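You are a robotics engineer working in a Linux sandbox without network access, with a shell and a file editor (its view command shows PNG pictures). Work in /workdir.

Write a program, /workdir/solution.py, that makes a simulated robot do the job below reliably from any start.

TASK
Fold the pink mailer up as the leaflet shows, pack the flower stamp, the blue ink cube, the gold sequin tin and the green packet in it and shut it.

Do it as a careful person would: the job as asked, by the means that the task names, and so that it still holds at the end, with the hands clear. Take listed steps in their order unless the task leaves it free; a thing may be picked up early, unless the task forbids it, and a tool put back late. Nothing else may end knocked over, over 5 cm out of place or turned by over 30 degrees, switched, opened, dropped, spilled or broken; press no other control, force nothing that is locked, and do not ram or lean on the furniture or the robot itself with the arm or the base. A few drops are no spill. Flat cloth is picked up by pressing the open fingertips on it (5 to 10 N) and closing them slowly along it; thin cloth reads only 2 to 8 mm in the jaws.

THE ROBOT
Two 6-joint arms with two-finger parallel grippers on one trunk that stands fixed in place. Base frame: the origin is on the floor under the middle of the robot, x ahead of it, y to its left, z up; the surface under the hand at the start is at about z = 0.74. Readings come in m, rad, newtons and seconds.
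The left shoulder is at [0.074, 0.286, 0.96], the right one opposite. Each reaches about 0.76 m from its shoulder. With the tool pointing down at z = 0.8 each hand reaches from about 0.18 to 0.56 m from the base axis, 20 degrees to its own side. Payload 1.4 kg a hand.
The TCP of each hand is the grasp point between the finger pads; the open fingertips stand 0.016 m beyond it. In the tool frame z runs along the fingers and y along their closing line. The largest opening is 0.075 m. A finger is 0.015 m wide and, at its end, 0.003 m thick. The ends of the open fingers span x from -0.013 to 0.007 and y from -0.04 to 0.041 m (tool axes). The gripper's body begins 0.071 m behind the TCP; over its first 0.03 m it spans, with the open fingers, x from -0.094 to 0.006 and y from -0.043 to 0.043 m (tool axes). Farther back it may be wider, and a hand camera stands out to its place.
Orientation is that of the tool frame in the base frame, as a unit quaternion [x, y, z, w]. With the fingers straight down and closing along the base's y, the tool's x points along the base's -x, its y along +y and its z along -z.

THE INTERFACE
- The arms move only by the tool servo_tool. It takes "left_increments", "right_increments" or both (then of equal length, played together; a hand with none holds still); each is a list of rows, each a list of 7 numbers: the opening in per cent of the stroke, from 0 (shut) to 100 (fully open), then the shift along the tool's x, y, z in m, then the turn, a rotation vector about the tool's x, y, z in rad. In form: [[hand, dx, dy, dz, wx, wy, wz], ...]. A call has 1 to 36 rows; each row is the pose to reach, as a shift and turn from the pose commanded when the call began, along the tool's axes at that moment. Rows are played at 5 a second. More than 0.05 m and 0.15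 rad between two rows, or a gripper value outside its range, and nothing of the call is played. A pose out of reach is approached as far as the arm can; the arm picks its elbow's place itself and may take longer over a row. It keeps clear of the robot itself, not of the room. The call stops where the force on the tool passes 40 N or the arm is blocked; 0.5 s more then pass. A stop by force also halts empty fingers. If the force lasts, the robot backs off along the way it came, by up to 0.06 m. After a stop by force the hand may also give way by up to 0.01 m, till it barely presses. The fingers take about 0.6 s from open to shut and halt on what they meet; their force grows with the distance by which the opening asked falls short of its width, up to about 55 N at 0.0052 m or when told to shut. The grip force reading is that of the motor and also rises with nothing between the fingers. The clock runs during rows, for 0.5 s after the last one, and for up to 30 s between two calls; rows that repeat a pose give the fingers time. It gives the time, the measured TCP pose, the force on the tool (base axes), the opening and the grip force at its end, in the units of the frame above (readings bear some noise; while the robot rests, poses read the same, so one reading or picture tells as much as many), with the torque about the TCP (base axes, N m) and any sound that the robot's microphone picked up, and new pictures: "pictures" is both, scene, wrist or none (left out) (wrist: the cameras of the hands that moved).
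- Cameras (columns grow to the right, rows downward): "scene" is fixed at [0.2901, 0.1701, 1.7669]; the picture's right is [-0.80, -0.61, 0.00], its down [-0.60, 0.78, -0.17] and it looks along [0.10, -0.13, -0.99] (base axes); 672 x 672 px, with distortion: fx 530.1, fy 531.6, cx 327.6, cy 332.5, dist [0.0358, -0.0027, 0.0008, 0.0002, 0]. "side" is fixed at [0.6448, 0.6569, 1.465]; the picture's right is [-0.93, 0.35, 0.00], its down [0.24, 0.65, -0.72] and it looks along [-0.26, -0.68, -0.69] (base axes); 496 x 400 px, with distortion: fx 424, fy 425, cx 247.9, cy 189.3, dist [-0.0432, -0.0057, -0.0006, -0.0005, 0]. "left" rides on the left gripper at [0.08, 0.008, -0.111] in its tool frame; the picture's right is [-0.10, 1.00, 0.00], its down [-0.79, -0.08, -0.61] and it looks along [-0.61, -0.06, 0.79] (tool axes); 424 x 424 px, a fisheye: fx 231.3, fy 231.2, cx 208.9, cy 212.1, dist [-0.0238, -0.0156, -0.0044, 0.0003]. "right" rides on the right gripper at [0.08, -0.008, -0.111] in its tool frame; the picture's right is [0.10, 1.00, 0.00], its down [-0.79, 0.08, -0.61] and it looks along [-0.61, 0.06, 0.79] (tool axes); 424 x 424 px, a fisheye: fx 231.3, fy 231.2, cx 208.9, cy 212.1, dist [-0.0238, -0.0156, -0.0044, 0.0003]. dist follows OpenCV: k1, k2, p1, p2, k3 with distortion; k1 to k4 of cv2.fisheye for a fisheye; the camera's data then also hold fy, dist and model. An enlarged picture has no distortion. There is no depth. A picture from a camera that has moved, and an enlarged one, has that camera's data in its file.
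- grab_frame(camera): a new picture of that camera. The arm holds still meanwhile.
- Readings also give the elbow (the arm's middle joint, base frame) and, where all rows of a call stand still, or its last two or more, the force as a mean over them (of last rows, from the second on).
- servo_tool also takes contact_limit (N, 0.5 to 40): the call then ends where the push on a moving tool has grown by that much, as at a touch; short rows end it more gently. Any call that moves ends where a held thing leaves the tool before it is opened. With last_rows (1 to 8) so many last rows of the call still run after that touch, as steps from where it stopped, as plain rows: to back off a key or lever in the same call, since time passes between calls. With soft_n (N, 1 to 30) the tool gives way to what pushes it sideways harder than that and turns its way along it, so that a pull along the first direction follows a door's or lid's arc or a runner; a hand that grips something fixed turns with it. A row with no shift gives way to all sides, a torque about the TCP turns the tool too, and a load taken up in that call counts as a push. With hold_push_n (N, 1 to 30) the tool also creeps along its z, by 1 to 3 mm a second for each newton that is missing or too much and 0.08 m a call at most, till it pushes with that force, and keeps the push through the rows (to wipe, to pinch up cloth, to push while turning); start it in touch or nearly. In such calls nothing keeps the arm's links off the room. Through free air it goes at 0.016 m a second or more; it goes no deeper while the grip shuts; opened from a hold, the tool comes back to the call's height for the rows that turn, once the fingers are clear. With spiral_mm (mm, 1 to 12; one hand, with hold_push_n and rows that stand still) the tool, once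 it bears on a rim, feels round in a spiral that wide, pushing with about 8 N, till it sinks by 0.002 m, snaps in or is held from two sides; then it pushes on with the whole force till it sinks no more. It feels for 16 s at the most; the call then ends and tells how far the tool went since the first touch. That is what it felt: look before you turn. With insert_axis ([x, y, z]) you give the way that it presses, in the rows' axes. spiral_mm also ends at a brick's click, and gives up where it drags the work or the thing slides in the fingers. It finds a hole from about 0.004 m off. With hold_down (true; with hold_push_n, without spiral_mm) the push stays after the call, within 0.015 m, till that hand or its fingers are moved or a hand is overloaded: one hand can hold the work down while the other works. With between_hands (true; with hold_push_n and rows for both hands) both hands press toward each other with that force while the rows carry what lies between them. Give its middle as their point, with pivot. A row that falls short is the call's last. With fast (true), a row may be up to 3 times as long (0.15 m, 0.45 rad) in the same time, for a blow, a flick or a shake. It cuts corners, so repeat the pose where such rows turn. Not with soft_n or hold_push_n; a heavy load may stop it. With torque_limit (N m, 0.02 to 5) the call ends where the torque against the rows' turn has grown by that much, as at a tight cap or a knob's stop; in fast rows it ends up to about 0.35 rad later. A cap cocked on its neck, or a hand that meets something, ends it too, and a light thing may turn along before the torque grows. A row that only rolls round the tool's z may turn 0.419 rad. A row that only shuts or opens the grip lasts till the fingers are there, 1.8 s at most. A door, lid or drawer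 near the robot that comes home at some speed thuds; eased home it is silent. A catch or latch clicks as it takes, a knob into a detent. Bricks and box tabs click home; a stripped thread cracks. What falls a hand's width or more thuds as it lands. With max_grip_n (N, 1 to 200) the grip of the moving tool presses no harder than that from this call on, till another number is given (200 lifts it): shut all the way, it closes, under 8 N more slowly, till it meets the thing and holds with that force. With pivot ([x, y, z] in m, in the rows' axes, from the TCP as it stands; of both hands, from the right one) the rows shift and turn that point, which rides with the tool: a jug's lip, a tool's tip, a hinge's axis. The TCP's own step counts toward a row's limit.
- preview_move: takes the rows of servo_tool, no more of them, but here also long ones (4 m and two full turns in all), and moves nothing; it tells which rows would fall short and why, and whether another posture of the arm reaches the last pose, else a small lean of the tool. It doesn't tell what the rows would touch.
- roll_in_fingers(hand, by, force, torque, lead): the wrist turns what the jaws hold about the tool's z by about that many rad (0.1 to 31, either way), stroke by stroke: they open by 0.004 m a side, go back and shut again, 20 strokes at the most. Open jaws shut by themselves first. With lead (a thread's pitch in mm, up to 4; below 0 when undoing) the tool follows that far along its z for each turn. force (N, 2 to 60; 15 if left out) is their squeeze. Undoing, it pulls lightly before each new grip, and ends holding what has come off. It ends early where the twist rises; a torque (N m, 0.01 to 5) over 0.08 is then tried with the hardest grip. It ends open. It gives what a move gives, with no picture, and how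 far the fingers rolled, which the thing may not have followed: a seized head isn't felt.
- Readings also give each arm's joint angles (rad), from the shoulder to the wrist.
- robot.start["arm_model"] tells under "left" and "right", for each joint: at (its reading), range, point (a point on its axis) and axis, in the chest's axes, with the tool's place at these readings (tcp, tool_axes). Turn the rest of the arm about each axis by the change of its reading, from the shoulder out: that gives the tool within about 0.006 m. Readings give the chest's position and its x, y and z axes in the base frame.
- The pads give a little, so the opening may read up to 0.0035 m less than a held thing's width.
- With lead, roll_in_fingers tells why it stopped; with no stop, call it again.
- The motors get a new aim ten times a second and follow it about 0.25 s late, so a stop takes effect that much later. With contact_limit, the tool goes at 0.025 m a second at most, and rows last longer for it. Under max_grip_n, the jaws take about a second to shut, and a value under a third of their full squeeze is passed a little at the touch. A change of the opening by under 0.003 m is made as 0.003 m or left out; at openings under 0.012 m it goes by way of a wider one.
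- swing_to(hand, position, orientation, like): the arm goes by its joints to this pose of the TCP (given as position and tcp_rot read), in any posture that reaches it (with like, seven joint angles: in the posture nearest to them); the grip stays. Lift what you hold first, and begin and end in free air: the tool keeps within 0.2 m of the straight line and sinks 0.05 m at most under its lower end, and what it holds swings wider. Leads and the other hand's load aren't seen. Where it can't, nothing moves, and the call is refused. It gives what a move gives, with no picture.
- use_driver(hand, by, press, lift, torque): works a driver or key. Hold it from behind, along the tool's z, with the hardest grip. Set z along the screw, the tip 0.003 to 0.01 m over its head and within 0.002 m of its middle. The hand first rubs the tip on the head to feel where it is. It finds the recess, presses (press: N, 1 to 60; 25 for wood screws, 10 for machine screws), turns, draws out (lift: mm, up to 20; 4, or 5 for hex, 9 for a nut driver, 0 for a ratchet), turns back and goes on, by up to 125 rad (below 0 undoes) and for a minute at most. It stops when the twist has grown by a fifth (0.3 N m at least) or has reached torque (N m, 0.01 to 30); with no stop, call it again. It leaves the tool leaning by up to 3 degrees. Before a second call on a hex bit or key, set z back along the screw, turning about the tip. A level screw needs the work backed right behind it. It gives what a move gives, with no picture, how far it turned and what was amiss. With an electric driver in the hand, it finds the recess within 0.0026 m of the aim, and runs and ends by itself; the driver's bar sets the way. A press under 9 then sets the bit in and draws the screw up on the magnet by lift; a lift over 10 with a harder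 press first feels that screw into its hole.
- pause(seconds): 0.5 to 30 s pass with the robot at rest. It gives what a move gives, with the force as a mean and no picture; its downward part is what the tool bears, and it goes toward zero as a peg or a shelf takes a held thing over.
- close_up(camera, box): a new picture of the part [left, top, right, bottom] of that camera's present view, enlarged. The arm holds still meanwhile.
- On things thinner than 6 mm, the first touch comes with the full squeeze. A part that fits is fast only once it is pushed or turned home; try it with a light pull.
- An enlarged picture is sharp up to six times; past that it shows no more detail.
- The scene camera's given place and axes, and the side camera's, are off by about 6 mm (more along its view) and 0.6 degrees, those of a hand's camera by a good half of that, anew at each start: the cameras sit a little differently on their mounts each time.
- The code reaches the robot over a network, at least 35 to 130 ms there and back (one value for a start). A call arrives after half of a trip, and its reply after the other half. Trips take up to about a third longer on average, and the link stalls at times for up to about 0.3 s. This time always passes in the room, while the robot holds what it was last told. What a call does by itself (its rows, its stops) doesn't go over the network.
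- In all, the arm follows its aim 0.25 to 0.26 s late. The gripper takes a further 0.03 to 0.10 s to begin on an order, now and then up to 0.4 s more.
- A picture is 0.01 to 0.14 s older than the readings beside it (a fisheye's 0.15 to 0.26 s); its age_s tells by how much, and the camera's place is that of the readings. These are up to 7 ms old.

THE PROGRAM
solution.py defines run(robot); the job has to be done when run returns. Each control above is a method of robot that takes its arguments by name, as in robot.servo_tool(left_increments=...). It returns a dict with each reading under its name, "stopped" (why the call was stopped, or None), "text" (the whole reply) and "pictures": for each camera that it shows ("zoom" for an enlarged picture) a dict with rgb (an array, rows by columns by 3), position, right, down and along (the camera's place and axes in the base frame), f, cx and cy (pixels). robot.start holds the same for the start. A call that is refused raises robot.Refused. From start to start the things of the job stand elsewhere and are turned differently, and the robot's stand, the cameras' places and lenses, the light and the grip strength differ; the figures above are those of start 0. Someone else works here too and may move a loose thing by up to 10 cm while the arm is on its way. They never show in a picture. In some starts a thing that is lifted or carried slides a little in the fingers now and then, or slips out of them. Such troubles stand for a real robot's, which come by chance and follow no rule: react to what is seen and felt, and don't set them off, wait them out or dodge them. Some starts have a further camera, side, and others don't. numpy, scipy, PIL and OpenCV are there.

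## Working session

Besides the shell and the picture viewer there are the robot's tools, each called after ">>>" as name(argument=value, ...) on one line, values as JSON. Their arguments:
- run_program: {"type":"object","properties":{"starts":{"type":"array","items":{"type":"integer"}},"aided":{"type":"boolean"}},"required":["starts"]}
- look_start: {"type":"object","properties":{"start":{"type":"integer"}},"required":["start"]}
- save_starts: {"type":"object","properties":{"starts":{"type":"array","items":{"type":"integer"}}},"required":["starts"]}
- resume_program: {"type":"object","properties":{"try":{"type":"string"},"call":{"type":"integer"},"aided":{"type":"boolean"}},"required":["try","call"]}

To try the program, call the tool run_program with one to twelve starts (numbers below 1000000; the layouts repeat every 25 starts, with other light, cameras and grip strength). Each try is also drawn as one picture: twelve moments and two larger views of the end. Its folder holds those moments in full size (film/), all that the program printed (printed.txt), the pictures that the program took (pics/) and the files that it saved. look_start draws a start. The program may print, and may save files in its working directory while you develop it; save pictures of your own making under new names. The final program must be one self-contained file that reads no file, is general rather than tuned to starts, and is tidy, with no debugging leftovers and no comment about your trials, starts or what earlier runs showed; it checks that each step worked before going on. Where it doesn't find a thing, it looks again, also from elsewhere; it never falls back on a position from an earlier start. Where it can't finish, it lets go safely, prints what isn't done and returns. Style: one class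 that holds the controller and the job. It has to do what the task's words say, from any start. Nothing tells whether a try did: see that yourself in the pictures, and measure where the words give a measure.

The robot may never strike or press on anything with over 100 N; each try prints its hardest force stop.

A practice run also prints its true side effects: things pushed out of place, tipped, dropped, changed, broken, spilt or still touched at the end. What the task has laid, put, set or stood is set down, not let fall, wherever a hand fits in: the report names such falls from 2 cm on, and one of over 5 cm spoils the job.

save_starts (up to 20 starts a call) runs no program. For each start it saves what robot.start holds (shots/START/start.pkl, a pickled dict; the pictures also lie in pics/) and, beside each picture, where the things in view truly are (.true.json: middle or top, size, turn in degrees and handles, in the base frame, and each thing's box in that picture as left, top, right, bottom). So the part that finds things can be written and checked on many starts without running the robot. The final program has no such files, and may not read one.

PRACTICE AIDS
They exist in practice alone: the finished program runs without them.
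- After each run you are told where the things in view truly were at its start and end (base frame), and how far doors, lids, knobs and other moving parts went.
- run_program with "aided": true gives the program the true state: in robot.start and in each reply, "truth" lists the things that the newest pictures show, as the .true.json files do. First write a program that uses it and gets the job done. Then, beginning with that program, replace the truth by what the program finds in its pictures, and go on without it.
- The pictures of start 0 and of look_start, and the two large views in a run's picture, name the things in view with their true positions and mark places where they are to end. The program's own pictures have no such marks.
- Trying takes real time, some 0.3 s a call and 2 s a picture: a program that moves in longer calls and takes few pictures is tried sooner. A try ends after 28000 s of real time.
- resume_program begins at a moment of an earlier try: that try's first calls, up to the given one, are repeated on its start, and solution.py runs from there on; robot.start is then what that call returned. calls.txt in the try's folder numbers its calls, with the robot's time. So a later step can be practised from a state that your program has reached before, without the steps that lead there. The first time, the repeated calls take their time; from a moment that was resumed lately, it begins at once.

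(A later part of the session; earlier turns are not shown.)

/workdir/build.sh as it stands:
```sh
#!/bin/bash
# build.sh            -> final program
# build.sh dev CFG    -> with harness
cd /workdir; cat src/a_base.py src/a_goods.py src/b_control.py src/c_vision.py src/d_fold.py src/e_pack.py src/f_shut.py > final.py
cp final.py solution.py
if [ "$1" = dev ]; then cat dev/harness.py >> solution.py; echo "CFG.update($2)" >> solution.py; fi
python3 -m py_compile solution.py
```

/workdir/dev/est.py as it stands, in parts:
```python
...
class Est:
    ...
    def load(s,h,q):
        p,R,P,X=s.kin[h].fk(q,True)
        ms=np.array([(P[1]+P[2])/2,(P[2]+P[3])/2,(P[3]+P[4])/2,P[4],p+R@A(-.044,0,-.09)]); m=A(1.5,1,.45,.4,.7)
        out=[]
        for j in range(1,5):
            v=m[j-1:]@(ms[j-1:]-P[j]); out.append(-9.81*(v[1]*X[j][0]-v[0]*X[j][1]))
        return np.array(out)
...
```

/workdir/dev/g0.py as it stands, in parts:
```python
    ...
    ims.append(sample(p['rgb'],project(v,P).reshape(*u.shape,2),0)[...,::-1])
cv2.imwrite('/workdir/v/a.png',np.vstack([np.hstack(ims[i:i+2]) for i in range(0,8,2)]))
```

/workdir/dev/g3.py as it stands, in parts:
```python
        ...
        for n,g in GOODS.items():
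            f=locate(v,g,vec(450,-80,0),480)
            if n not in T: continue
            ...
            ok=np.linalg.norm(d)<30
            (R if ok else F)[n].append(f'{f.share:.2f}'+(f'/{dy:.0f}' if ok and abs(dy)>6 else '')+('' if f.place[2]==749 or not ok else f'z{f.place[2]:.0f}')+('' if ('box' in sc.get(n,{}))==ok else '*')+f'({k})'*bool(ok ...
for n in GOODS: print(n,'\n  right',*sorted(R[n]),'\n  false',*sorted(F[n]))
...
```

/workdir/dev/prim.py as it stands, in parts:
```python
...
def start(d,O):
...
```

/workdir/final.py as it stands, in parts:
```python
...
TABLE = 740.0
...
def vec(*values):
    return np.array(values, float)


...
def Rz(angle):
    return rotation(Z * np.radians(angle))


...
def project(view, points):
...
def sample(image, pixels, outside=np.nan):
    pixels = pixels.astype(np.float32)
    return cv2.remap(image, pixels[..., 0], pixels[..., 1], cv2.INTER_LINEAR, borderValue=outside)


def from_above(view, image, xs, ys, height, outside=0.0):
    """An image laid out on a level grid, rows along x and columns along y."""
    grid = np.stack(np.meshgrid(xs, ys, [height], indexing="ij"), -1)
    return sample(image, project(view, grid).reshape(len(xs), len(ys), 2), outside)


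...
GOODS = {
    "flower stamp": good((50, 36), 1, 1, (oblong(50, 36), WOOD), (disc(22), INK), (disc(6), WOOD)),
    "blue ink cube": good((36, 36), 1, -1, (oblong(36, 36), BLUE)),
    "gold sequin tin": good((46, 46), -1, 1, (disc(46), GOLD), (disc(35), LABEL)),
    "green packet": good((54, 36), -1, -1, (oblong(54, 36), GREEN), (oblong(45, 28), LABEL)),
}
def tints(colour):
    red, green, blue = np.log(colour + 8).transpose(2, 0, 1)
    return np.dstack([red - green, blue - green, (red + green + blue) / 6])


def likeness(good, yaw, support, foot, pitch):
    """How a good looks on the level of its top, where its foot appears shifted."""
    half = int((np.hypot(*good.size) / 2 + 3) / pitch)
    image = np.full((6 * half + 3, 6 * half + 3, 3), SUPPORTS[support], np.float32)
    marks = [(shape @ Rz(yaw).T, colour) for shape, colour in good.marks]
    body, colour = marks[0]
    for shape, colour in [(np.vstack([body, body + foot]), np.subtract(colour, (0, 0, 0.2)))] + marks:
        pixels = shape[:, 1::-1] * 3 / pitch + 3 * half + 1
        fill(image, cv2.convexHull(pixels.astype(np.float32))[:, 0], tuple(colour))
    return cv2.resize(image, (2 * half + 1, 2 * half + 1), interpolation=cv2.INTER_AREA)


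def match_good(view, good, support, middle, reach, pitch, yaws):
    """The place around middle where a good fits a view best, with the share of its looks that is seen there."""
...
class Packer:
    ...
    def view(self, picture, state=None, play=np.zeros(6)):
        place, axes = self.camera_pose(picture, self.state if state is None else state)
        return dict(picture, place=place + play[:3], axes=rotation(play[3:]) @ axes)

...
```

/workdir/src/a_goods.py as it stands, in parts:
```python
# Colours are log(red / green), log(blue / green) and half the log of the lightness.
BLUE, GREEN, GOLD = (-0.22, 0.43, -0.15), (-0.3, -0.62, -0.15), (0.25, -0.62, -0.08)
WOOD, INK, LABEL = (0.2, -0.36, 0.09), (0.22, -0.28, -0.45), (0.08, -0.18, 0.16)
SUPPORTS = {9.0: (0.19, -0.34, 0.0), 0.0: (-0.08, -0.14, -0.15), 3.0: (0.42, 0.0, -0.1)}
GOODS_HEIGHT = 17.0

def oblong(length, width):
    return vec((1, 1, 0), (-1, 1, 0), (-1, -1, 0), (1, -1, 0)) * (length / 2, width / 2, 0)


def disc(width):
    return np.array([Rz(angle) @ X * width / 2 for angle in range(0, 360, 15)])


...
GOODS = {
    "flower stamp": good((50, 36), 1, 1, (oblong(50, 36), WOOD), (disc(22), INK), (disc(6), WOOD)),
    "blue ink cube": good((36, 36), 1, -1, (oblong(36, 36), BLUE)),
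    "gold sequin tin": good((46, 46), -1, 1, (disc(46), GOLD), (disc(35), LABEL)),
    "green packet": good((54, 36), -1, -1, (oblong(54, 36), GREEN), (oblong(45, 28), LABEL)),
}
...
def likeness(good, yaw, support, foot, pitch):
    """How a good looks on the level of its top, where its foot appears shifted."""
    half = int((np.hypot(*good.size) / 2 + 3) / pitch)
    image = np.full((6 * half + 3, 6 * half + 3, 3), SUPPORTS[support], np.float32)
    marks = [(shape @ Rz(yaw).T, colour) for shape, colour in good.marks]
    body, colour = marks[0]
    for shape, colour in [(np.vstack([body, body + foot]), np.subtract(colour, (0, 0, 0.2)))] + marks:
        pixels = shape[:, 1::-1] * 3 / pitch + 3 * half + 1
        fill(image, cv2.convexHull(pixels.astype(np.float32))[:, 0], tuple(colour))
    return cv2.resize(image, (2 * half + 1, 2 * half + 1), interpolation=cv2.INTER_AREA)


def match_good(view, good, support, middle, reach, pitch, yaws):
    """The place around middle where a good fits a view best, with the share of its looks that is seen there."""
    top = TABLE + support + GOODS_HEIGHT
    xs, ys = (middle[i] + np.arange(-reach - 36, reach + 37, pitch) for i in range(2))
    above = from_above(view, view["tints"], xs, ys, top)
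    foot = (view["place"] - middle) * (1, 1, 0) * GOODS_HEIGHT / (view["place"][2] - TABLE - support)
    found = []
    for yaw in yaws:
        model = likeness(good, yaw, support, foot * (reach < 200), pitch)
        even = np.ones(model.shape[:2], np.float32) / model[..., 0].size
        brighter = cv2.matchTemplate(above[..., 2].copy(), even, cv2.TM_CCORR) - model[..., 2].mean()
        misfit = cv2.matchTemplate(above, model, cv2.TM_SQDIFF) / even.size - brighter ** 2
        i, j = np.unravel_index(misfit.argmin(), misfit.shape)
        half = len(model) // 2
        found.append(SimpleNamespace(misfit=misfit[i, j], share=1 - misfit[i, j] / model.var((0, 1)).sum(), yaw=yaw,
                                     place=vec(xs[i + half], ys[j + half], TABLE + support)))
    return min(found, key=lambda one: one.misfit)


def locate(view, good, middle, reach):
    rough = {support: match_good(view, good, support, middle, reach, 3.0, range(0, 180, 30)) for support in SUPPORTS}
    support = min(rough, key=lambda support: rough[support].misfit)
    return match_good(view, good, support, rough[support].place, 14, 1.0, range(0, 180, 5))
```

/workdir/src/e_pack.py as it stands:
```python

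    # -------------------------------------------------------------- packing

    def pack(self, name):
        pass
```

```bash
cd /workdir; cat > dev/g4.py <<'EOF'
exec(open('/workdir/final.py').read())
import pickle,json,glob,time,sys
np.set_printoptions(precision=2,suppress=True,linewidth=200)
A={n:[] for n in GOODS}; tab=[]
for k in range(25):
    st=pickle.load(open(f'/workdir/shots/{k}/start.pkl','rb'))
    cam='scene'
    p=st['pictures'][cam]; v=dict(p,place=1000*np.array(p['position']),axes=np.c_[p['right'],p['down'],p['along']])
    v['tints']=tints(cv2.GaussianBlur(p['rgb'].astype(np.float32),(0,0),.7))
    sc={a['name']:a for f in glob.glob(f'/workdir/shots/{k}/**/*{cam}.true.json',recursive=True) for a in json.load(open(f))['things']}
    for n,g in GOODS.items():
        if 'box' not in sc.get(n,{}): continue
        c=1000*np.array(sc[n]['centre']); y=sc[n]['yaw']
        f=match_good(v,g,9.0,c,20,1.0,[y])
        u,w=np.meshgrid(np.arange(-36,37.),np.arange(-36,37.),indexing='ij')
        P=np.stack([u,w,0*u],-1)@Rz(y).T+f.place+17*Z
        I=sample(v['tints'],project(v,P).reshape(*u.shape,2),0); I[...,2]-=I[...,2].mean(); A[n].append(I)
        if 'ink' in n:
            P=np.array([c+Rz(sc['swap goods board']['yaw'])@vec(s*85,0,-17) for s in(1,-1)]+[1000*np.array(sc['pink mailer']['centre'])] if 'swap goods board' in sc and 'pink mailer' in sc else [c]*3)
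            q=sample(v['tints'],project(v,np.r_[P,[c+Rz(y)@vec(40,0,-8)]])[None],0)[0]; q[:,2]-=q[3,2]; tab.append(q)
for n in GOODS:
    M=np.median(A[n],0); print(n,len(A[n]))
    for ch in range(3): print('  x',M[36:71:2,34:39,ch].mean(1))
    for ch in range(3): print('  y',M[34:39,36:71:2,ch].mean(0))
print(np.percentile(tab,[20,50,80],axis=0).transpose(1,0,2).reshape(4,9))
EOF
python3 dev/g4.py
```

```text
flower stamp 23
  x [0.16 0.18 0.22 0.28 0.28 0.26 0.21 0.19 0.19 0.19 0.18 0.18 0.19 0.21 0.2  0.2  0.19 0.18]
  x [-0.23 -0.25 -0.28 -0.34 -0.37 -0.38 -0.35 -0.32 -0.33 -0.33 -0.33 -0.32 -0.33 -0.37 -0.36 -0.34 -0.32 -0.3 ]
  x [ 0.06 -0.02 -0.22 -0.38 -0.37 -0.22 -0.03  0.11  0.13  0.13  0.14  0.14  0.1   0.   -0.06 -0.    0.    0.02]
  y [0.16 0.18 0.25 0.28 0.29 0.24 0.2  0.19 0.19 0.22 0.22 0.22 0.21 0.2  0.2  0.19 0.19 0.19]
  y [-0.23 -0.25 -0.31 -0.34 -0.37 -0.37 -0.32 -0.31 -0.32 -0.37 -0.4  -0.37 -0.34 -0.33 -0.32 -0.32 -0.32 -0.31]
  y [ 0.07 -0.05 -0.26 -0.39 -0.36 -0.2   0.    0.11  0.1   0.02 -0.09 -0.1  -0.06 -0.03 -0.01  0.01  0.02  0.03]
blue ink cube 25
  x [-0.12 -0.12 -0.13 -0.14 -0.15 -0.17 -0.21 -0.23 -0.14  0.    0.1   0.12  0.15  0.17  0.18  0.18  0.18  0.18]
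  x [ 0.28  0.28  0.3   0.33  0.35  0.36  0.41  0.46  0.38  0.18 -0.07 -0.15 -0.24 -0.25 -0.28 -0.29 -0.29 -0.29]
  x [ 0.02  0.01  0.   -0.04 -0.03 -0.02 -0.08 -0.11 -0.1  -0.09 -0.08 -0.03  0.01  0.03  0.04  0.06  0.06  0.07]
  y [-0.12 -0.05 -0.02 -0.03 -0.06 -0.13 -0.23 -0.26 -0.21 -0.12  0.03  0.1   0.17  0.18  0.19  0.19  0.19  0.19]
  y [ 0.29  0.17  0.11  0.12  0.18  0.3   0.45  0.5   0.46  0.38  0.13 -0.08 -0.2  -0.27 -0.29 -0.31 -0.32 -0.33]
  y [ 0.    0.12  0.15  0.13  0.09  0.01 -0.09 -0.12 -0.11 -0.1  -0.11 -0.11 -0.09 -0.05 -0.02 -0.    0.01  0.02]
gold sequin tin 25
  x [0.17 0.16 0.16 0.16 0.15 0.14 0.12 0.11 0.13 0.17 0.22 0.22 0.21 0.19 0.19 0.19 0.19 0.19]
  x [-0.19 -0.19 -0.19 -0.19 -0.19 -0.18 -0.18 -0.17 -0.23 -0.35 -0.51 -0.53 -0.42 -0.35 -0.35 -0.33 -0.32 -0.32]
  x [ 0.02  0.04  0.04  0.05  0.06  0.06  0.12  0.16  0.15  0.06 -0.05 -0.09 -0.06 -0.03 -0.03 -0.01 -0.    0.01]
  y [0.18 0.18 0.13 0.11 0.1  0.1  0.1  0.1  0.12 0.16 0.21 0.25 0.24 0.22 0.21 0.2  0.19 0.19]
  y [-0.2  -0.19 -0.17 -0.16 -0.16 -0.16 -0.16 -0.18 -0.22 -0.35 -0.54 -0.62 -0.52 -0.43 -0.37 -0.35 -0.35 -0.34]
  y [-0.01  0.01  0.11  0.17  0.19  0.19  0.18  0.18  0.16  0.09 -0.04 -0.12 -0.15 -0.13 -0.08 -0.06 -0.05 -0.04]
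green packet 25
  x [ 0.08  0.08  0.07  0.08  0.08  0.08  0.08  0.09  0.09  0.08  0.05  0.   -0.08 -0.16 -0.03  0.07  0.15  0.18]
  x [-0.17 -0.16 -0.16 -0.16 -0.17 -0.17 -0.17 -0.16 -0.16 -0.17 -0.19 -0.25 -0.41 -0.54 -0.5  -0.42 -0.38 -0.37]
  x [ 0.19  0.19  0.2   0.2   0.2   0.2   0.2   0.2   0.22  0.22  0.22  0.18  0.04 -0.09 -0.11 -0.05 -0.03 -0.01]
  y [ 0.08  0.07  0.06  0.04  0.03  0.03 -0.03 -0.12 -0.17 -0.11  0.02  0.13  0.17  0.16  0.18  0.17  0.16  0.15]
  y [-0.16 -0.17 -0.2  -0.21 -0.22 -0.21 -0.24 -0.37 -0.55 -0.56 -0.46 -0.39 -0.36 -0.33 -0.32 -0.31 -0.31 -0.29]
  y [ 0.21  0.18  0.1   0.03  0.02  0.09  0.13  0.03 -0.1  -0.13 -0.1  -0.06 -0.03 -0.02 -0.01  0.   -0.   -0.03]
[[-0.09 -0.18 -0.18 -0.01 -0.12 -0.1   0.08  0.15  0.01]
 [-0.09 -0.2  -0.34 -0.02 -0.16 -0.1   0.02  0.15  0.07]
 [-0.09 -0.06 -0.06  0.36 -0.03  0.05  0.39  0.15  0.18]
 [ 0.11 -0.35  0.    0.18 -0.31  0.    0.2  -0.12  0.  ]]
```

```bash
cd /workdir; python3 - <<'EOF'
s=open('src/a_goods.py').read()
s=s.replace('''BLUE, GREEN, GOLD = (-0.22, 0.43, -0.15), (-0.3, -0.62, -0.15), (0.25, -0.62, -0.08)
WOOD, INK, LABEL = (0.2, -0.36, 0.09), (0.22, -0.28, -0.45), (0.08, -0.18, 0.16)
SUPPORTS = {9.0: (0.19, -0.34, 0.0), 0.0: (-0.08, -0.14, -0.15), 3.0: (0.42, 0.0, -0.1)}''','''BLUE, LETTERS, GREEN, GOLD = (-0.24, 0.48, -0.13), (-0.1, 0.25, 0.05), (-0.3, -0.65, -0.18), (0.25, -0.65, -0.08)
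WOOD, FLOWER, LABEL = (0.19, -0.33, 0.12), (0.28, -0.36, -0.5), (0.09, -0.17, 0.16)
SUPPORTS = {9.0: (0.19, -0.33, -0.03), 0.0: (-0.03, -0.14, -0.15), 3.0: (0.39, -0.03, -0.08)}''')
s=s.replace("(disc(22), INK), (disc(6), WOOD)","(disc(21), FLOWER), (disc(6), WOOD)")
s=s.replace("(oblong(36, 36), BLUE))","(oblong(36, 36), BLUE), (disc(22), LETTERS))")
s=s.replace("oblong(45, 28)","oblong(46, 28)")
s=s.replace("    return cv2.resize(image, (2 * half + 1, 2 * half + 1), interpolation=cv2.INTER_AREA)","    return cv2.GaussianBlur(cv2.resize(image, None, fx=1 / 3, fy=1 / 3, interpolation=cv2.INTER_AREA), (0, 0), 2.4 / pitch)")
s=s.replace('''    above = from_above(view, view["tints"], xs, ys, top)''','''    above = cv2.GaussianBlur(from_above(view, view["tints"], xs, ys, top), (0, 0), 1.2 / pitch)''')
s=s.replace('''    return min(found, key=lambda one: one.misfit)''','''    return max(found, key=lambda one: one.share)''')
s=s.replace('''misfit=misfit[i, j], share''','''share''')
s=s[:s.index('def locate')]+'''def locate(view, good, middle, reach):
    found = []
    for support in SUPPORTS:
        rough = match_good(view, good, support, middle, reach, 3.0, range(0, 180, 20))
        found.append(match_good(view, good, support, rough.place, 14, 1.0, range(0, 180, 5)))
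    return max(found, key=lambda one: one.share)

'''
open('src/a_goods.py','w').write(s)
EOF
./build.sh; python3 dev/g3.py scene & python3 dev/g3.py right > /tmp/r.txt; wait; cat /tmp/r.txt
```

```text
flower stamp 
  right 0.07(21) 0.09(5) 0.13(8) 0.23(15) 0.46 0.47 0.52 0.52 0.53 0.59 0.66 0.72 
  false -0.02* -0.07* -0.08* -0.10* -0.10* -0.11* -0.12 -0.15 -0.16* -0.17* -0.23* -0.23* 0.14*
blue ink cube 
  right 0.23(9) 0.32(0) 0.36(24) 0.65/-9(1) 0.71 0.74/7 0.76 0.80 0.80 0.81 0.81 0.82 0.83 0.84 0.84 0.85 0.85 0.85 0.85 0.86 0.86 0.86 0.87 0.91 
  false -0.03*
gold sequin tin 
  right 0.37(0) 0.41 0.53 0.55 0.59 0.60 0.61 0.61 0.62 0.65 0.66 0.66 0.69 0.69 0.70 0.72 0.78 0.78 0.79 0.81 
  false -0.08* -0.10* -0.13* -0.15* 0.01*
green packet 
  right 0.38(23) 0.54 0.72 0.73 0.74 0.79 0.80 0.81 0.81 0.82 0.82 0.83 0.84 0.85 
  false -0.01* -0.03* -0.04* -0.04* -0.06* -0.06* -0.08* -0.10* -0.17* 0.03* 0.09*
96.2546706199646
flower stamp 
  right -0.01/10(18) -0.10(24) -0.12(20) 0.22(6) 0.32(21) 0.37(9) 0.39(2) 0.44 0.46 
  false -0.02* -0.04* -0.12* -0.18* -0.20* -0.28* -0.40* 0.01* 0.01* 0.01* 0.02* 0.02* 0.03* 0.05* 0.12* 0.35*(11)
blue ink cube 
  right 0.00/-19(5) 0.45 0.53/-9(24) 0.56 0.59/9(18) 0.63 0.74/9(8) 0.75 0.76/-7 0.77 0.77 0.78 0.78 0.80/-7 0.80/8 0.81 0.82 0.82 0.83 0.87 
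  false -0.05* -0.07* 0.01* 0.67*(11) 0.79*(3)
gold sequin tin 
  right -0.03(20) -0.08(21) 0.02(0) 0.36(23) 0.38(5) 0.48 0.50 0.61 0.63 0.74 
  false -0.02* -0.04* -0.07* -0.08* -0.16* -0.17* -0.18* -0.21* -0.33 -0.35* -0.38* -0.43* 0.02* 0.39*(11) 0.49*(7)
green packet 
  right 0.60 0.60 0.63 0.67 0.68 0.72 0.73 0.79 0.82 
  false -0.01* -0.06* -0.11* -0.12* -0.19* 0.03 0.03* 0.04* 0.04* 0.07* 0.08 0.08* 0.11 0.14 0.15* 0.56*(7)
99.1912169456482
```

```bash
cd /workdir; cat > dev/g5.py <<'EOF'
exec(open('/workdir/final.py').read())
import pickle,json,glob,time,sys
np.set_printoptions(precision=1,suppress=True)
ims=[]
for k in range(12):
    st=pickle.load(open(f'/workdir/shots/{k}/start.pkl','rb')); cam='scene'
    p=st['pictures'][cam]; v=dict(p,place=1000*np.array(p['position']),axes=np.c_[p['right'],p['down'],p['along']])
    v['tints']=tints(cv2.GaussianBlur(p['rgb'].astype(np.float32),(0,0),.7))
    sc={a['name']:a for f in glob.glob(f'/workdir/shots/{k}/**/*{cam}.true.json',recursive=True) for a in json.load(open(f))['things']}
    n='green packet'; g=GOODS[n]; c=1000*np.array(sc[n]['centre'])
    a=match_good(v,g,9.0,vec(450,-80,0),480,3.0,range(0,180,20)); b=match_good(v,g,9.0,c,20,3.0,range(0,180,20)); f=match_good(v,g,9.0,c,20,1.0,range(0,180,5))
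    print(k,c,a.place,round(a.share,2),b.place,round(b.share,2),f.place,round(f.share,2))
EOF
python3 dev/g5.py
```

```text
0 [ 308. -130.  757.] [ 345. -194.  749.] -0.59 [ 306. -132.  749.] -0.35 [ 305. -133.  749.] -0.32
1 [ 255. -239.  757.] [ 264. -230.  749.] -0.12 [ 265. -232.  749.] 0.66 [ 265. -232.  749.] 0.82
2 [ 559. -126.  757.] [ 567. -113.  749.] -0.25 [ 569. -116.  749.] 0.67 [ 568. -116.  749.] 0.73
3 [ 587. -203.  757.] [ 603. -128.  749.] -0.57 [ 597. -211.  749.] 0.65 [ 598. -211.  749.] 0.77
4 [ 531. -175.  757.] [ 528. -164.  749.] -0.27 [ 529. -168.  749.] 0.66 [ 530. -167.  749.] 0.79
5 [ 498. -115.  757.] [ 516. -131.  749.] -0.07 [ 514. -135.  749.] 0.57 [ 515. -134.  749.] 0.79
6 [ 543. -392.  757.] [ 486. -299.  749.] -0.84 [ 538. -415.  749.] 0.55 [ 537. -413.  749.] 0.71
7 [ 479. -237.  757.] [ 483. -230.  749.] 0.35 [ 483. -230.  749.] 0.62 [ 482. -231.  749.] 0.85
8 [ 408. -166.  757.] [ 408. -164.  749.] -0.69 [ 409. -168.  749.] 0.59 [ 408. -168.  749.] 0.72
9 [ 591. -183.  757.] [ 582. -194.  749.] -0.15 [ 583. -194.  749.] 0.71 [ 583. -195.  749.] 0.82
10 [ 566. -109.  757.] [ 585. -206.  749.] -0.49 [ 573. -120.  749.] 0.72 [ 572. -118.  749.] 0.81
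11 [ 598. -171.  757.] [ 408. -338.  749.] -0.23 [ 599. -167.  749.] 0.15 [ 600. -168.  749.] 0.48
```

```bash
cd /workdir; python3 - <<'EOF'
s=open('src/a_goods.py').read()
s=s.replace("foot * (reach < 200)","foot")
s=s.replace("yaw=yaw,\n","yaw=yaw,\n")
s=s[:s.index('def locate')]+'''def locate(view, good, middles, reach):
    """The best fit of a good within reach of any of some places."""
    rough = [match_good(view, good, support, middle, reach, 3.0, range(0, 180, 20))
             for middle in middles for support in SUPPORTS]
    rough.sort(key=lambda one: -one.share)
    return max((match_good(view, good, one.place[2] - TABLE, one.place, 9, 1.0, range(0, 180, 5)) for one in rough[:3]),
               key=lambda one: one.share)


WHOLE_TABLE = [vec(x, y, TABLE) for x in (240, 430, 620) for y in range(-500, 600, 190)]

'''
open('src/a_goods.py','w').write(s)
EOF
sed -i 's/locate(v,g,vec(450,-80,0),480)/locate(v,g,WHOLE_TABLE,100)/' dev/g3.py
./build.sh; export OMP_NUM_THREADS=1; python3 dev/g3.py scene & python3 dev/g3.py right > /tmp/r.txt; wait; cat /tmp/r.txt; nproc
```

```text
flower stamp 
  right 0.07(21) 0.23(15) 0.46 0.47 0.52 0.52 0.53 0.59 0.66 0.72 
  false -0.01* -0.02 -0.03* -0.04* -0.07* -0.08* -0.08* -0.11* -0.15 -0.15* 0.02* 0.05* 0.07* 0.14* 0.14*
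blue ink cube 
  right 0.22(9) 0.32(0) 0.35(24) 0.65 0.70 0.74/7 0.76 0.80 0.80 0.80 0.81 0.82 0.83 0.83 0.84 0.84 0.85 0.85 0.85 0.85 0.85 0.86 0.87 0.91 
  false 0.00*
gold sequin tin 
  right 0.18z740(13) 0.37(0) 0.42 0.42 0.53 0.55 0.59 0.60 0.61 0.61 0.62 0.65 0.66 0.66 0.69 0.69 0.70 0.72 0.78 0.78 0.79 0.81 
  false 0.00* 0.01* 0.13*
green packet 
  right 0.03z743(0) 0.19(13) 0.38(23) 0.48 0.54 0.72 0.73 0.73 0.73 0.73 0.74 0.77 0.79 0.80 0.81 0.81 0.81 0.82 0.82 0.83 0.84 0.85 
  false -0.02* 0.09* 0.11*
114.49100351333618
flower stamp 
  right 0.08/-9z740(13) 0.08z740(17) 0.10z740(0) 0.21z740(8) 0.22(6) 0.32(21) 0.35z740(23) 0.37(9) 0.39(2) 0.44 0.46 
  false -0.00* -0.00* -0.06* -0.09* -0.18* 0.01* 0.02* 0.03* 0.05* 0.06* 0.07* 0.09* 0.10* 0.35*(11)
blue ink cube 
  right 0.45 0.52 0.55 0.59/9(18) 0.61 0.75 0.75/-7 0.75/9(8) 0.76 0.77 0.77 0.77 0.79/-7 0.80/8 0.81 0.81 0.83 0.83 0.87 
  false -0.01* -0.01* -0.03* -0.03* 0.67*(11) 0.79*(3)
gold sequin tin 
  right -0.08(21) -0.11z740(14) 0.11z740(0) 0.19(24) 0.20(9) 0.36(23) 0.37(10) 0.38(2) 0.38(5) 0.46 0.48 0.50 0.59 0.60 0.63 0.75 
  false -0.02 0.01* 0.02* 0.02* 0.03* 0.15* 0.27*(15) 0.39*(11) 0.49*(7)
green packet 
  right 0.14/-8z743(2) 0.40(0) 0.44 0.48 0.59 0.60 0.61 0.61 0.63 0.65 0.65 0.67 0.68 0.73 0.73 0.78 0.83 
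  false 0.05* 0.13 0.16 0.17* 0.18 0.22(19) 0.55*(3) 0.56*(7)
113.04793953895569
1
```

```bash
cd /workdir; python3 - <<'EOF'
s=open('src/a_goods.py').read()
a=s.index("    found = []\n    for yaw in yaws:"); b=s.index("def locate")
s=s[:a]+'''    models = [likeness(good, yaw, support, foot, pitch) for yaw in yaws]
    half = len(models[0]) // 2
    mean, square = (cv2.blur(image, models[0].shape[:2])[half:-half, half:-half] for image in (above, above ** 2))
    off_colour = ((mean - models[0].mean((0, 1)))[..., :2] ** 2).sum(2)
    spread = np.sqrt((square - mean ** 2).sum(2) + 0.3 * off_colour + 0.003)
    scores = np.array([cv2.matchTemplate(above, model, cv2.TM_CCOEFF) / np.sqrt(model.var((0, 1)).sum())
                       for model in models]) / spread / (2 * half + 1) ** 2
    k, i, j = np.unravel_index(scores.argmax(), scores.shape)
    return SimpleNamespace(share=scores[k, i, j], yaw=yaws[k], place=vec(xs[i + half], ys[j + half], TABLE + support))


'''+s[b:]
open('src/a_goods.py','w').write(s)
s=open('dev/g3.py').read()
s=s.replace("f.share<.4","f.share<.65").replace("f.share>.2","f.share>.55")
open('dev/g3.py','w').write(s)
EOF
./build.sh; python3 dev/g3.py scene;  python3 dev/g3.py right
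```

```text
flower stamp 
  right 0.50/34z740(16) 0.50/82z740(1) 0.60(20) 0.62(11) 0.62(22) 0.64(4) 0.64(8) 0.66 0.67 0.68 0.68 0.71 0.72 0.72 0.73 0.73 0.75 0.75 0.77 
  false 0.42* 0.43* 0.44 0.45 0.46* 0.54*
blue ink cube 
  right 0.55(9) 0.59(0) 0.65(24) 0.85 0.89 0.89 0.89 0.89 0.90 0.90 0.90 0.90 0.91 0.91 0.91 0.92 0.92 0.92 0.92 0.92 0.92 0.93 0.93 0.94 
  false 0.41*
gold sequin tin 
  right 0.53(3) 0.56z740(23) 0.59(20) 0.75 0.79 0.81 0.81 0.83 0.84 0.84 0.84 0.85 0.85 0.85 0.85 0.86 0.86 0.86 0.86 0.86 0.86 0.87 0.87 0.87 0.87 
  false
green packet 
  right 0.56(0) 0.66 0.67 0.72 0.74 0.84 0.85 0.86 0.87 0.88 0.88 0.88 0.89 0.89 0.90 0.90 0.90 0.90 0.90 0.90 0.91 0.91 0.91 0.91 
  false 0.37*
109.70384860038757
flower stamp 
  right 0.45z740(22) 0.56(1) 0.56z740(15) 0.57(5) 0.57z740(0) 0.60(19) 0.60z740(23) 0.61(18) 0.63z740(17) 0.63z740(8) 0.64(20) 0.64(9) 0.66 0.67 0.68 0.69 0.69 0.71 0.74 
  false 0.42* 0.45* 0.51* 0.53* 0.57*(11) 0.66*(3)
blue ink cube 
  right 0.56/-14(5) 0.78 0.80 0.84 0.85/9(18) 0.86 0.87 0.87/-7 0.88 0.89 0.89 0.89/8 0.90 0.90 0.90/-7 0.91 0.91 0.91 0.93 0.93 
  false 0.28* 0.38* 0.38* 0.80*(11) 0.91*(3)
gold sequin tin 
  right 0.48(14) 0.53z740(18) 0.63(20) 0.69 0.71 0.73 0.73 0.74 0.78 0.79 0.79 0.80 0.81 0.82 0.83 0.83 0.83 0.83 0.83 0.84 
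  false 0.40 0.44* 0.61*(11) 0.78*(3) 0.81*(7)
green packet 
  right 0.53/-67z740(6) 0.56z740(22) 0.69/7z740 0.79 0.79 0.81 0.81 0.81 0.83 0.83 0.84 0.84 0.85 0.86 0.86 0.88 0.88 0.88 0.90 
  false 0.40 0.44 0.47 0.49 0.78*(7) 0.83*(3)
104.93486213684082
```

```bash
cd /workdir; cat > dev/g6.py <<'EOF'
src=open('/workdir/final.py').read(); exec(src)
import pickle,json,glob,time,sys
np.set_printoptions(precision=2,suppress=True,linewidth=200)
C=[]
n='flower stamp'
for k in range(25):
    st=pickle.load(open(f'/workdir/shots/{k}/start.pkl','rb'))
    for cam in('scene','right'):
        p=st['pictures'][cam]; v=dict(p,place=1000*np.array(p['position']),axes=np.c_[p['right'],p['down'],p['along']])
        v['tints']=tints(cv2.GaussianBlur(p['rgb'].astype(np.float32),(0,0),.7))
        sc={a['name']:a for f in glob.glob(f'/workdir/shots/{k}/**/*{cam}.true.json',recursive=True) for a in json.load(open(f))['things']}
        if 'box' not in sc.get(n,{}): continue
        c=1000*np.array(sc[n]['centre']); y=sc[n]['yaw']
        f=match_good(v,GOODS[n],9.0,c,40,2.0,[y])
        if f.share>.5: C.append((v,f.place,y))
print(len(C))
def test(tag):
    r=[match_good(v,GOODS[n],9.0,c,5,1.0,[y+d for d in range(-90,90,10)]) for v,c,y in C]
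    sh=np.array([f.share for f in r]); dy=np.array([f.yaw-c[2] for f,c in zip(r,C)])
    print(tag,np.percentile(sh,[0,10,50,90]),'yaw bad',(abs(dy)>1).sum(),dy[abs(dy)>1])
test('base')
for a,b in[('(0, 0, 0.2)','(0, 0, 0.35)'),('(0, 0, 0.2)','(-0.08, 0.1, 0.35)'),('(0, 0, 0.2)','(0, 0, 0.5)'),('disc(21)','disc(23)'),('(0.19, -0.33, 0.12)','(0.19, -0.33, 0.18)'),('(0.19, -0.33, 0.12)','(0.19, -0.33, 0.07)'),('2.4 / pitch','1.8 / pitch'),('1.2 / pitch','2.0 / pitch'),('/ 2 + 3) / pitch','/ 2 - 2) / pitch')]:
    exec(src.replace(a,b)); test(b)
exec(src); ims=[]
for v,c,y in C[:16]:
    xs,ys=(c[i]+np.arange(-33,34.) for i in range(2)); A=from_above(v,v['tints'],xs,ys,766)
    M=likeness(GOODS[n],y,9.0,(v['place']-c)*(1,1,0)*17/(v['place'][2]-749),1.0)
    ims.append(np.vstack([np.clip(128+250*(I[...,2]-I[...,2].mean()),0,255) for I in(A,M)]))
cv2.imwrite('/workdir/v/a.png',np.hstack(ims).astype(np.uint8))
EOF
python3 dev/g6.py
```

```text
32
base [0.51 0.6  0.67 0.74] yaw bad 1 [10.]
(0, 0, 0.35) [0.57 0.67 0.72 0.77] yaw bad 0 []
(-0.08, 0.1, 0.35) [0.63 0.72 0.77 0.8 ] yaw bad 1 [10.]
(0, 0, 0.5) [0.57 0.67 0.73 0.77] yaw bad 0 []
disc(23) [0.48 0.59 0.67 0.74] yaw bad 2 [ 10. -10.]
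(0.19, -0.33, 0.18) [0.5  0.53 0.63 0.71] yaw bad 1 [10.]
(0.19, -0.33, 0.07) [0.51 0.62 0.69 0.76] yaw bad 2 [ 10. -10.]
1.8 / pitch [0.52 0.6  0.67 0.75] yaw bad 1 [10.]
2.0 / pitch [0.5  0.58 0.65 0.74] yaw bad 1 [10.]
/ 2 - 2) / pitch [0.59 0.67 0.74 0.81] yaw bad 2 [ 10. -10.]
```

View /workdir/v/a.png

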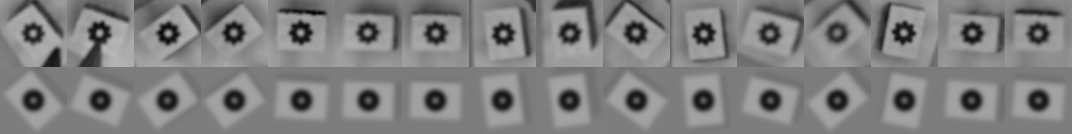

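```bash
cd /workdir; python3 - <<'EOF'
s=open('src/a_goods.py').read()
s=s.replace("np.subtract(colour, (0, 0, 0.2))","np.add(colour, SHADE)")
s=s.replace("GOODS_HEIGHT = 17.0","SHADE = (0.06, -0.08, -0.35)\nGOODS_HEIGHT = 17.0")
s=s.replace("/ 2 + 3) / pitch","/ 2 + 1) / pitch")
a=s.index("def locate"); b=s.index("WHOLE_TABLE")
s=s[:a]+'''def support_at(view, place):
    """The height of what lies round a place, told by its colour."""
    ring = sample(view["tints"], project(view, place + disc(80))[None], 0.0)[0]
    return min(SUPPORTS, key=lambda support: np.median(np.linalg.norm((ring - SUPPORTS[support])[:, :2], axis=1)))


def locate(view, good, middles, reach):
    """The best fit of a good within reach of any of some places."""
    rough = [match_good(view, good, support, middle, reach, 3.0, range(0, 180, 20))
             for middle in middles for support in SUPPORTS]
    rough.sort(key=lambda one: -one.share)
    return max((match_good(view, good, support_at(view, one.place), one.place, 18, 1.0, range(0, 180, 5))
                for one in rough[:3]), key=lambda one: one.share)


'''+s[b:]
open('src/a_goods.py','w').write(s)
EOF
./build.sh; python3 dev/g3.py scene;  python3 dev/g3.py right
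```

```text
flower stamp 
  right 0.52/14(16) 0.72 0.74 0.75 0.76 0.76 0.78 0.79 0.80 0.81 0.81 0.81 0.81 0.81 0.81 0.81 0.81 0.82 
  false 0.25* 0.25* 0.41* 0.44 0.47 0.47* 0.54*
blue ink cube 
  right 0.52z740(9) 0.56(0) 0.62(24) 0.84 0.88 0.88 0.89 0.89 0.90 0.90 0.90 0.90 0.90 0.91 0.91 0.91 0.92 0.92 0.92 0.92 0.92 0.92 0.92 0.93 
  false 0.38*
gold sequin tin 
  right 0.54(23) 0.54(3) 0.64(20) 0.76 0.80 0.82 0.84 0.85 0.85 0.86 0.86 0.86 0.86 0.86 0.86 0.86 0.87 0.87 0.87 0.87 0.87 0.87 0.88 0.88 0.88 
  false
green packet 
  right 0.57(0) 0.66 0.67 0.72 0.74 0.84 0.85 0.87 0.88 0.88 0.89 0.89 0.90 0.90 0.90 0.90 0.90 0.90 0.91 0.91 0.91 0.91 0.92 0.92 
  false 0.46*
125.18848204612732
flower stamp 
  right 0.44/86z740(13) 0.50/-14z740(22) 0.63(15) 0.65 0.67 0.68 0.68 0.69 0.74 0.76 0.76 0.77 0.77 0.78 0.78 0.79 0.79 0.81 0.82 0.82 
  false 0.39* 0.51* 0.51* 0.62*(11) 0.79*(3)
blue ink cube 
  right 0.33(10) 0.36(14) 0.56/-14(5) 0.79 0.83 0.83 0.87/-7 0.88 0.88 0.88/9(8) 0.89 0.89 0.89 0.89 0.90 0.90 0.90 0.90/8 0.91/-7 0.92 0.92 
  false 0.28* 0.81*(7) 0.83*(11) 0.91*(3)
gold sequin tin 
  right 0.49(14) 0.49(18) 0.65 0.71 0.74 0.76 0.77 0.79 0.80 0.81 0.82 0.83 0.84 0.84 0.85 0.85 0.85 0.85 0.85 0.85 
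  false 0.34 0.49* 0.64*(11) 0.81*(3) 0.83*(7)
green packet 
  right 0.52/-67z740(6) 0.57z740(22) 0.70/7 0.81 0.82 0.82 0.83 0.83 0.83 0.85 0.85 0.86 0.87 0.88 0.88 0.89 0.89 0.89 0.89 
  false 0.30 0.36 0.40 0.44 0.82*(7) 0.86*(3)
122.32996892929077
```

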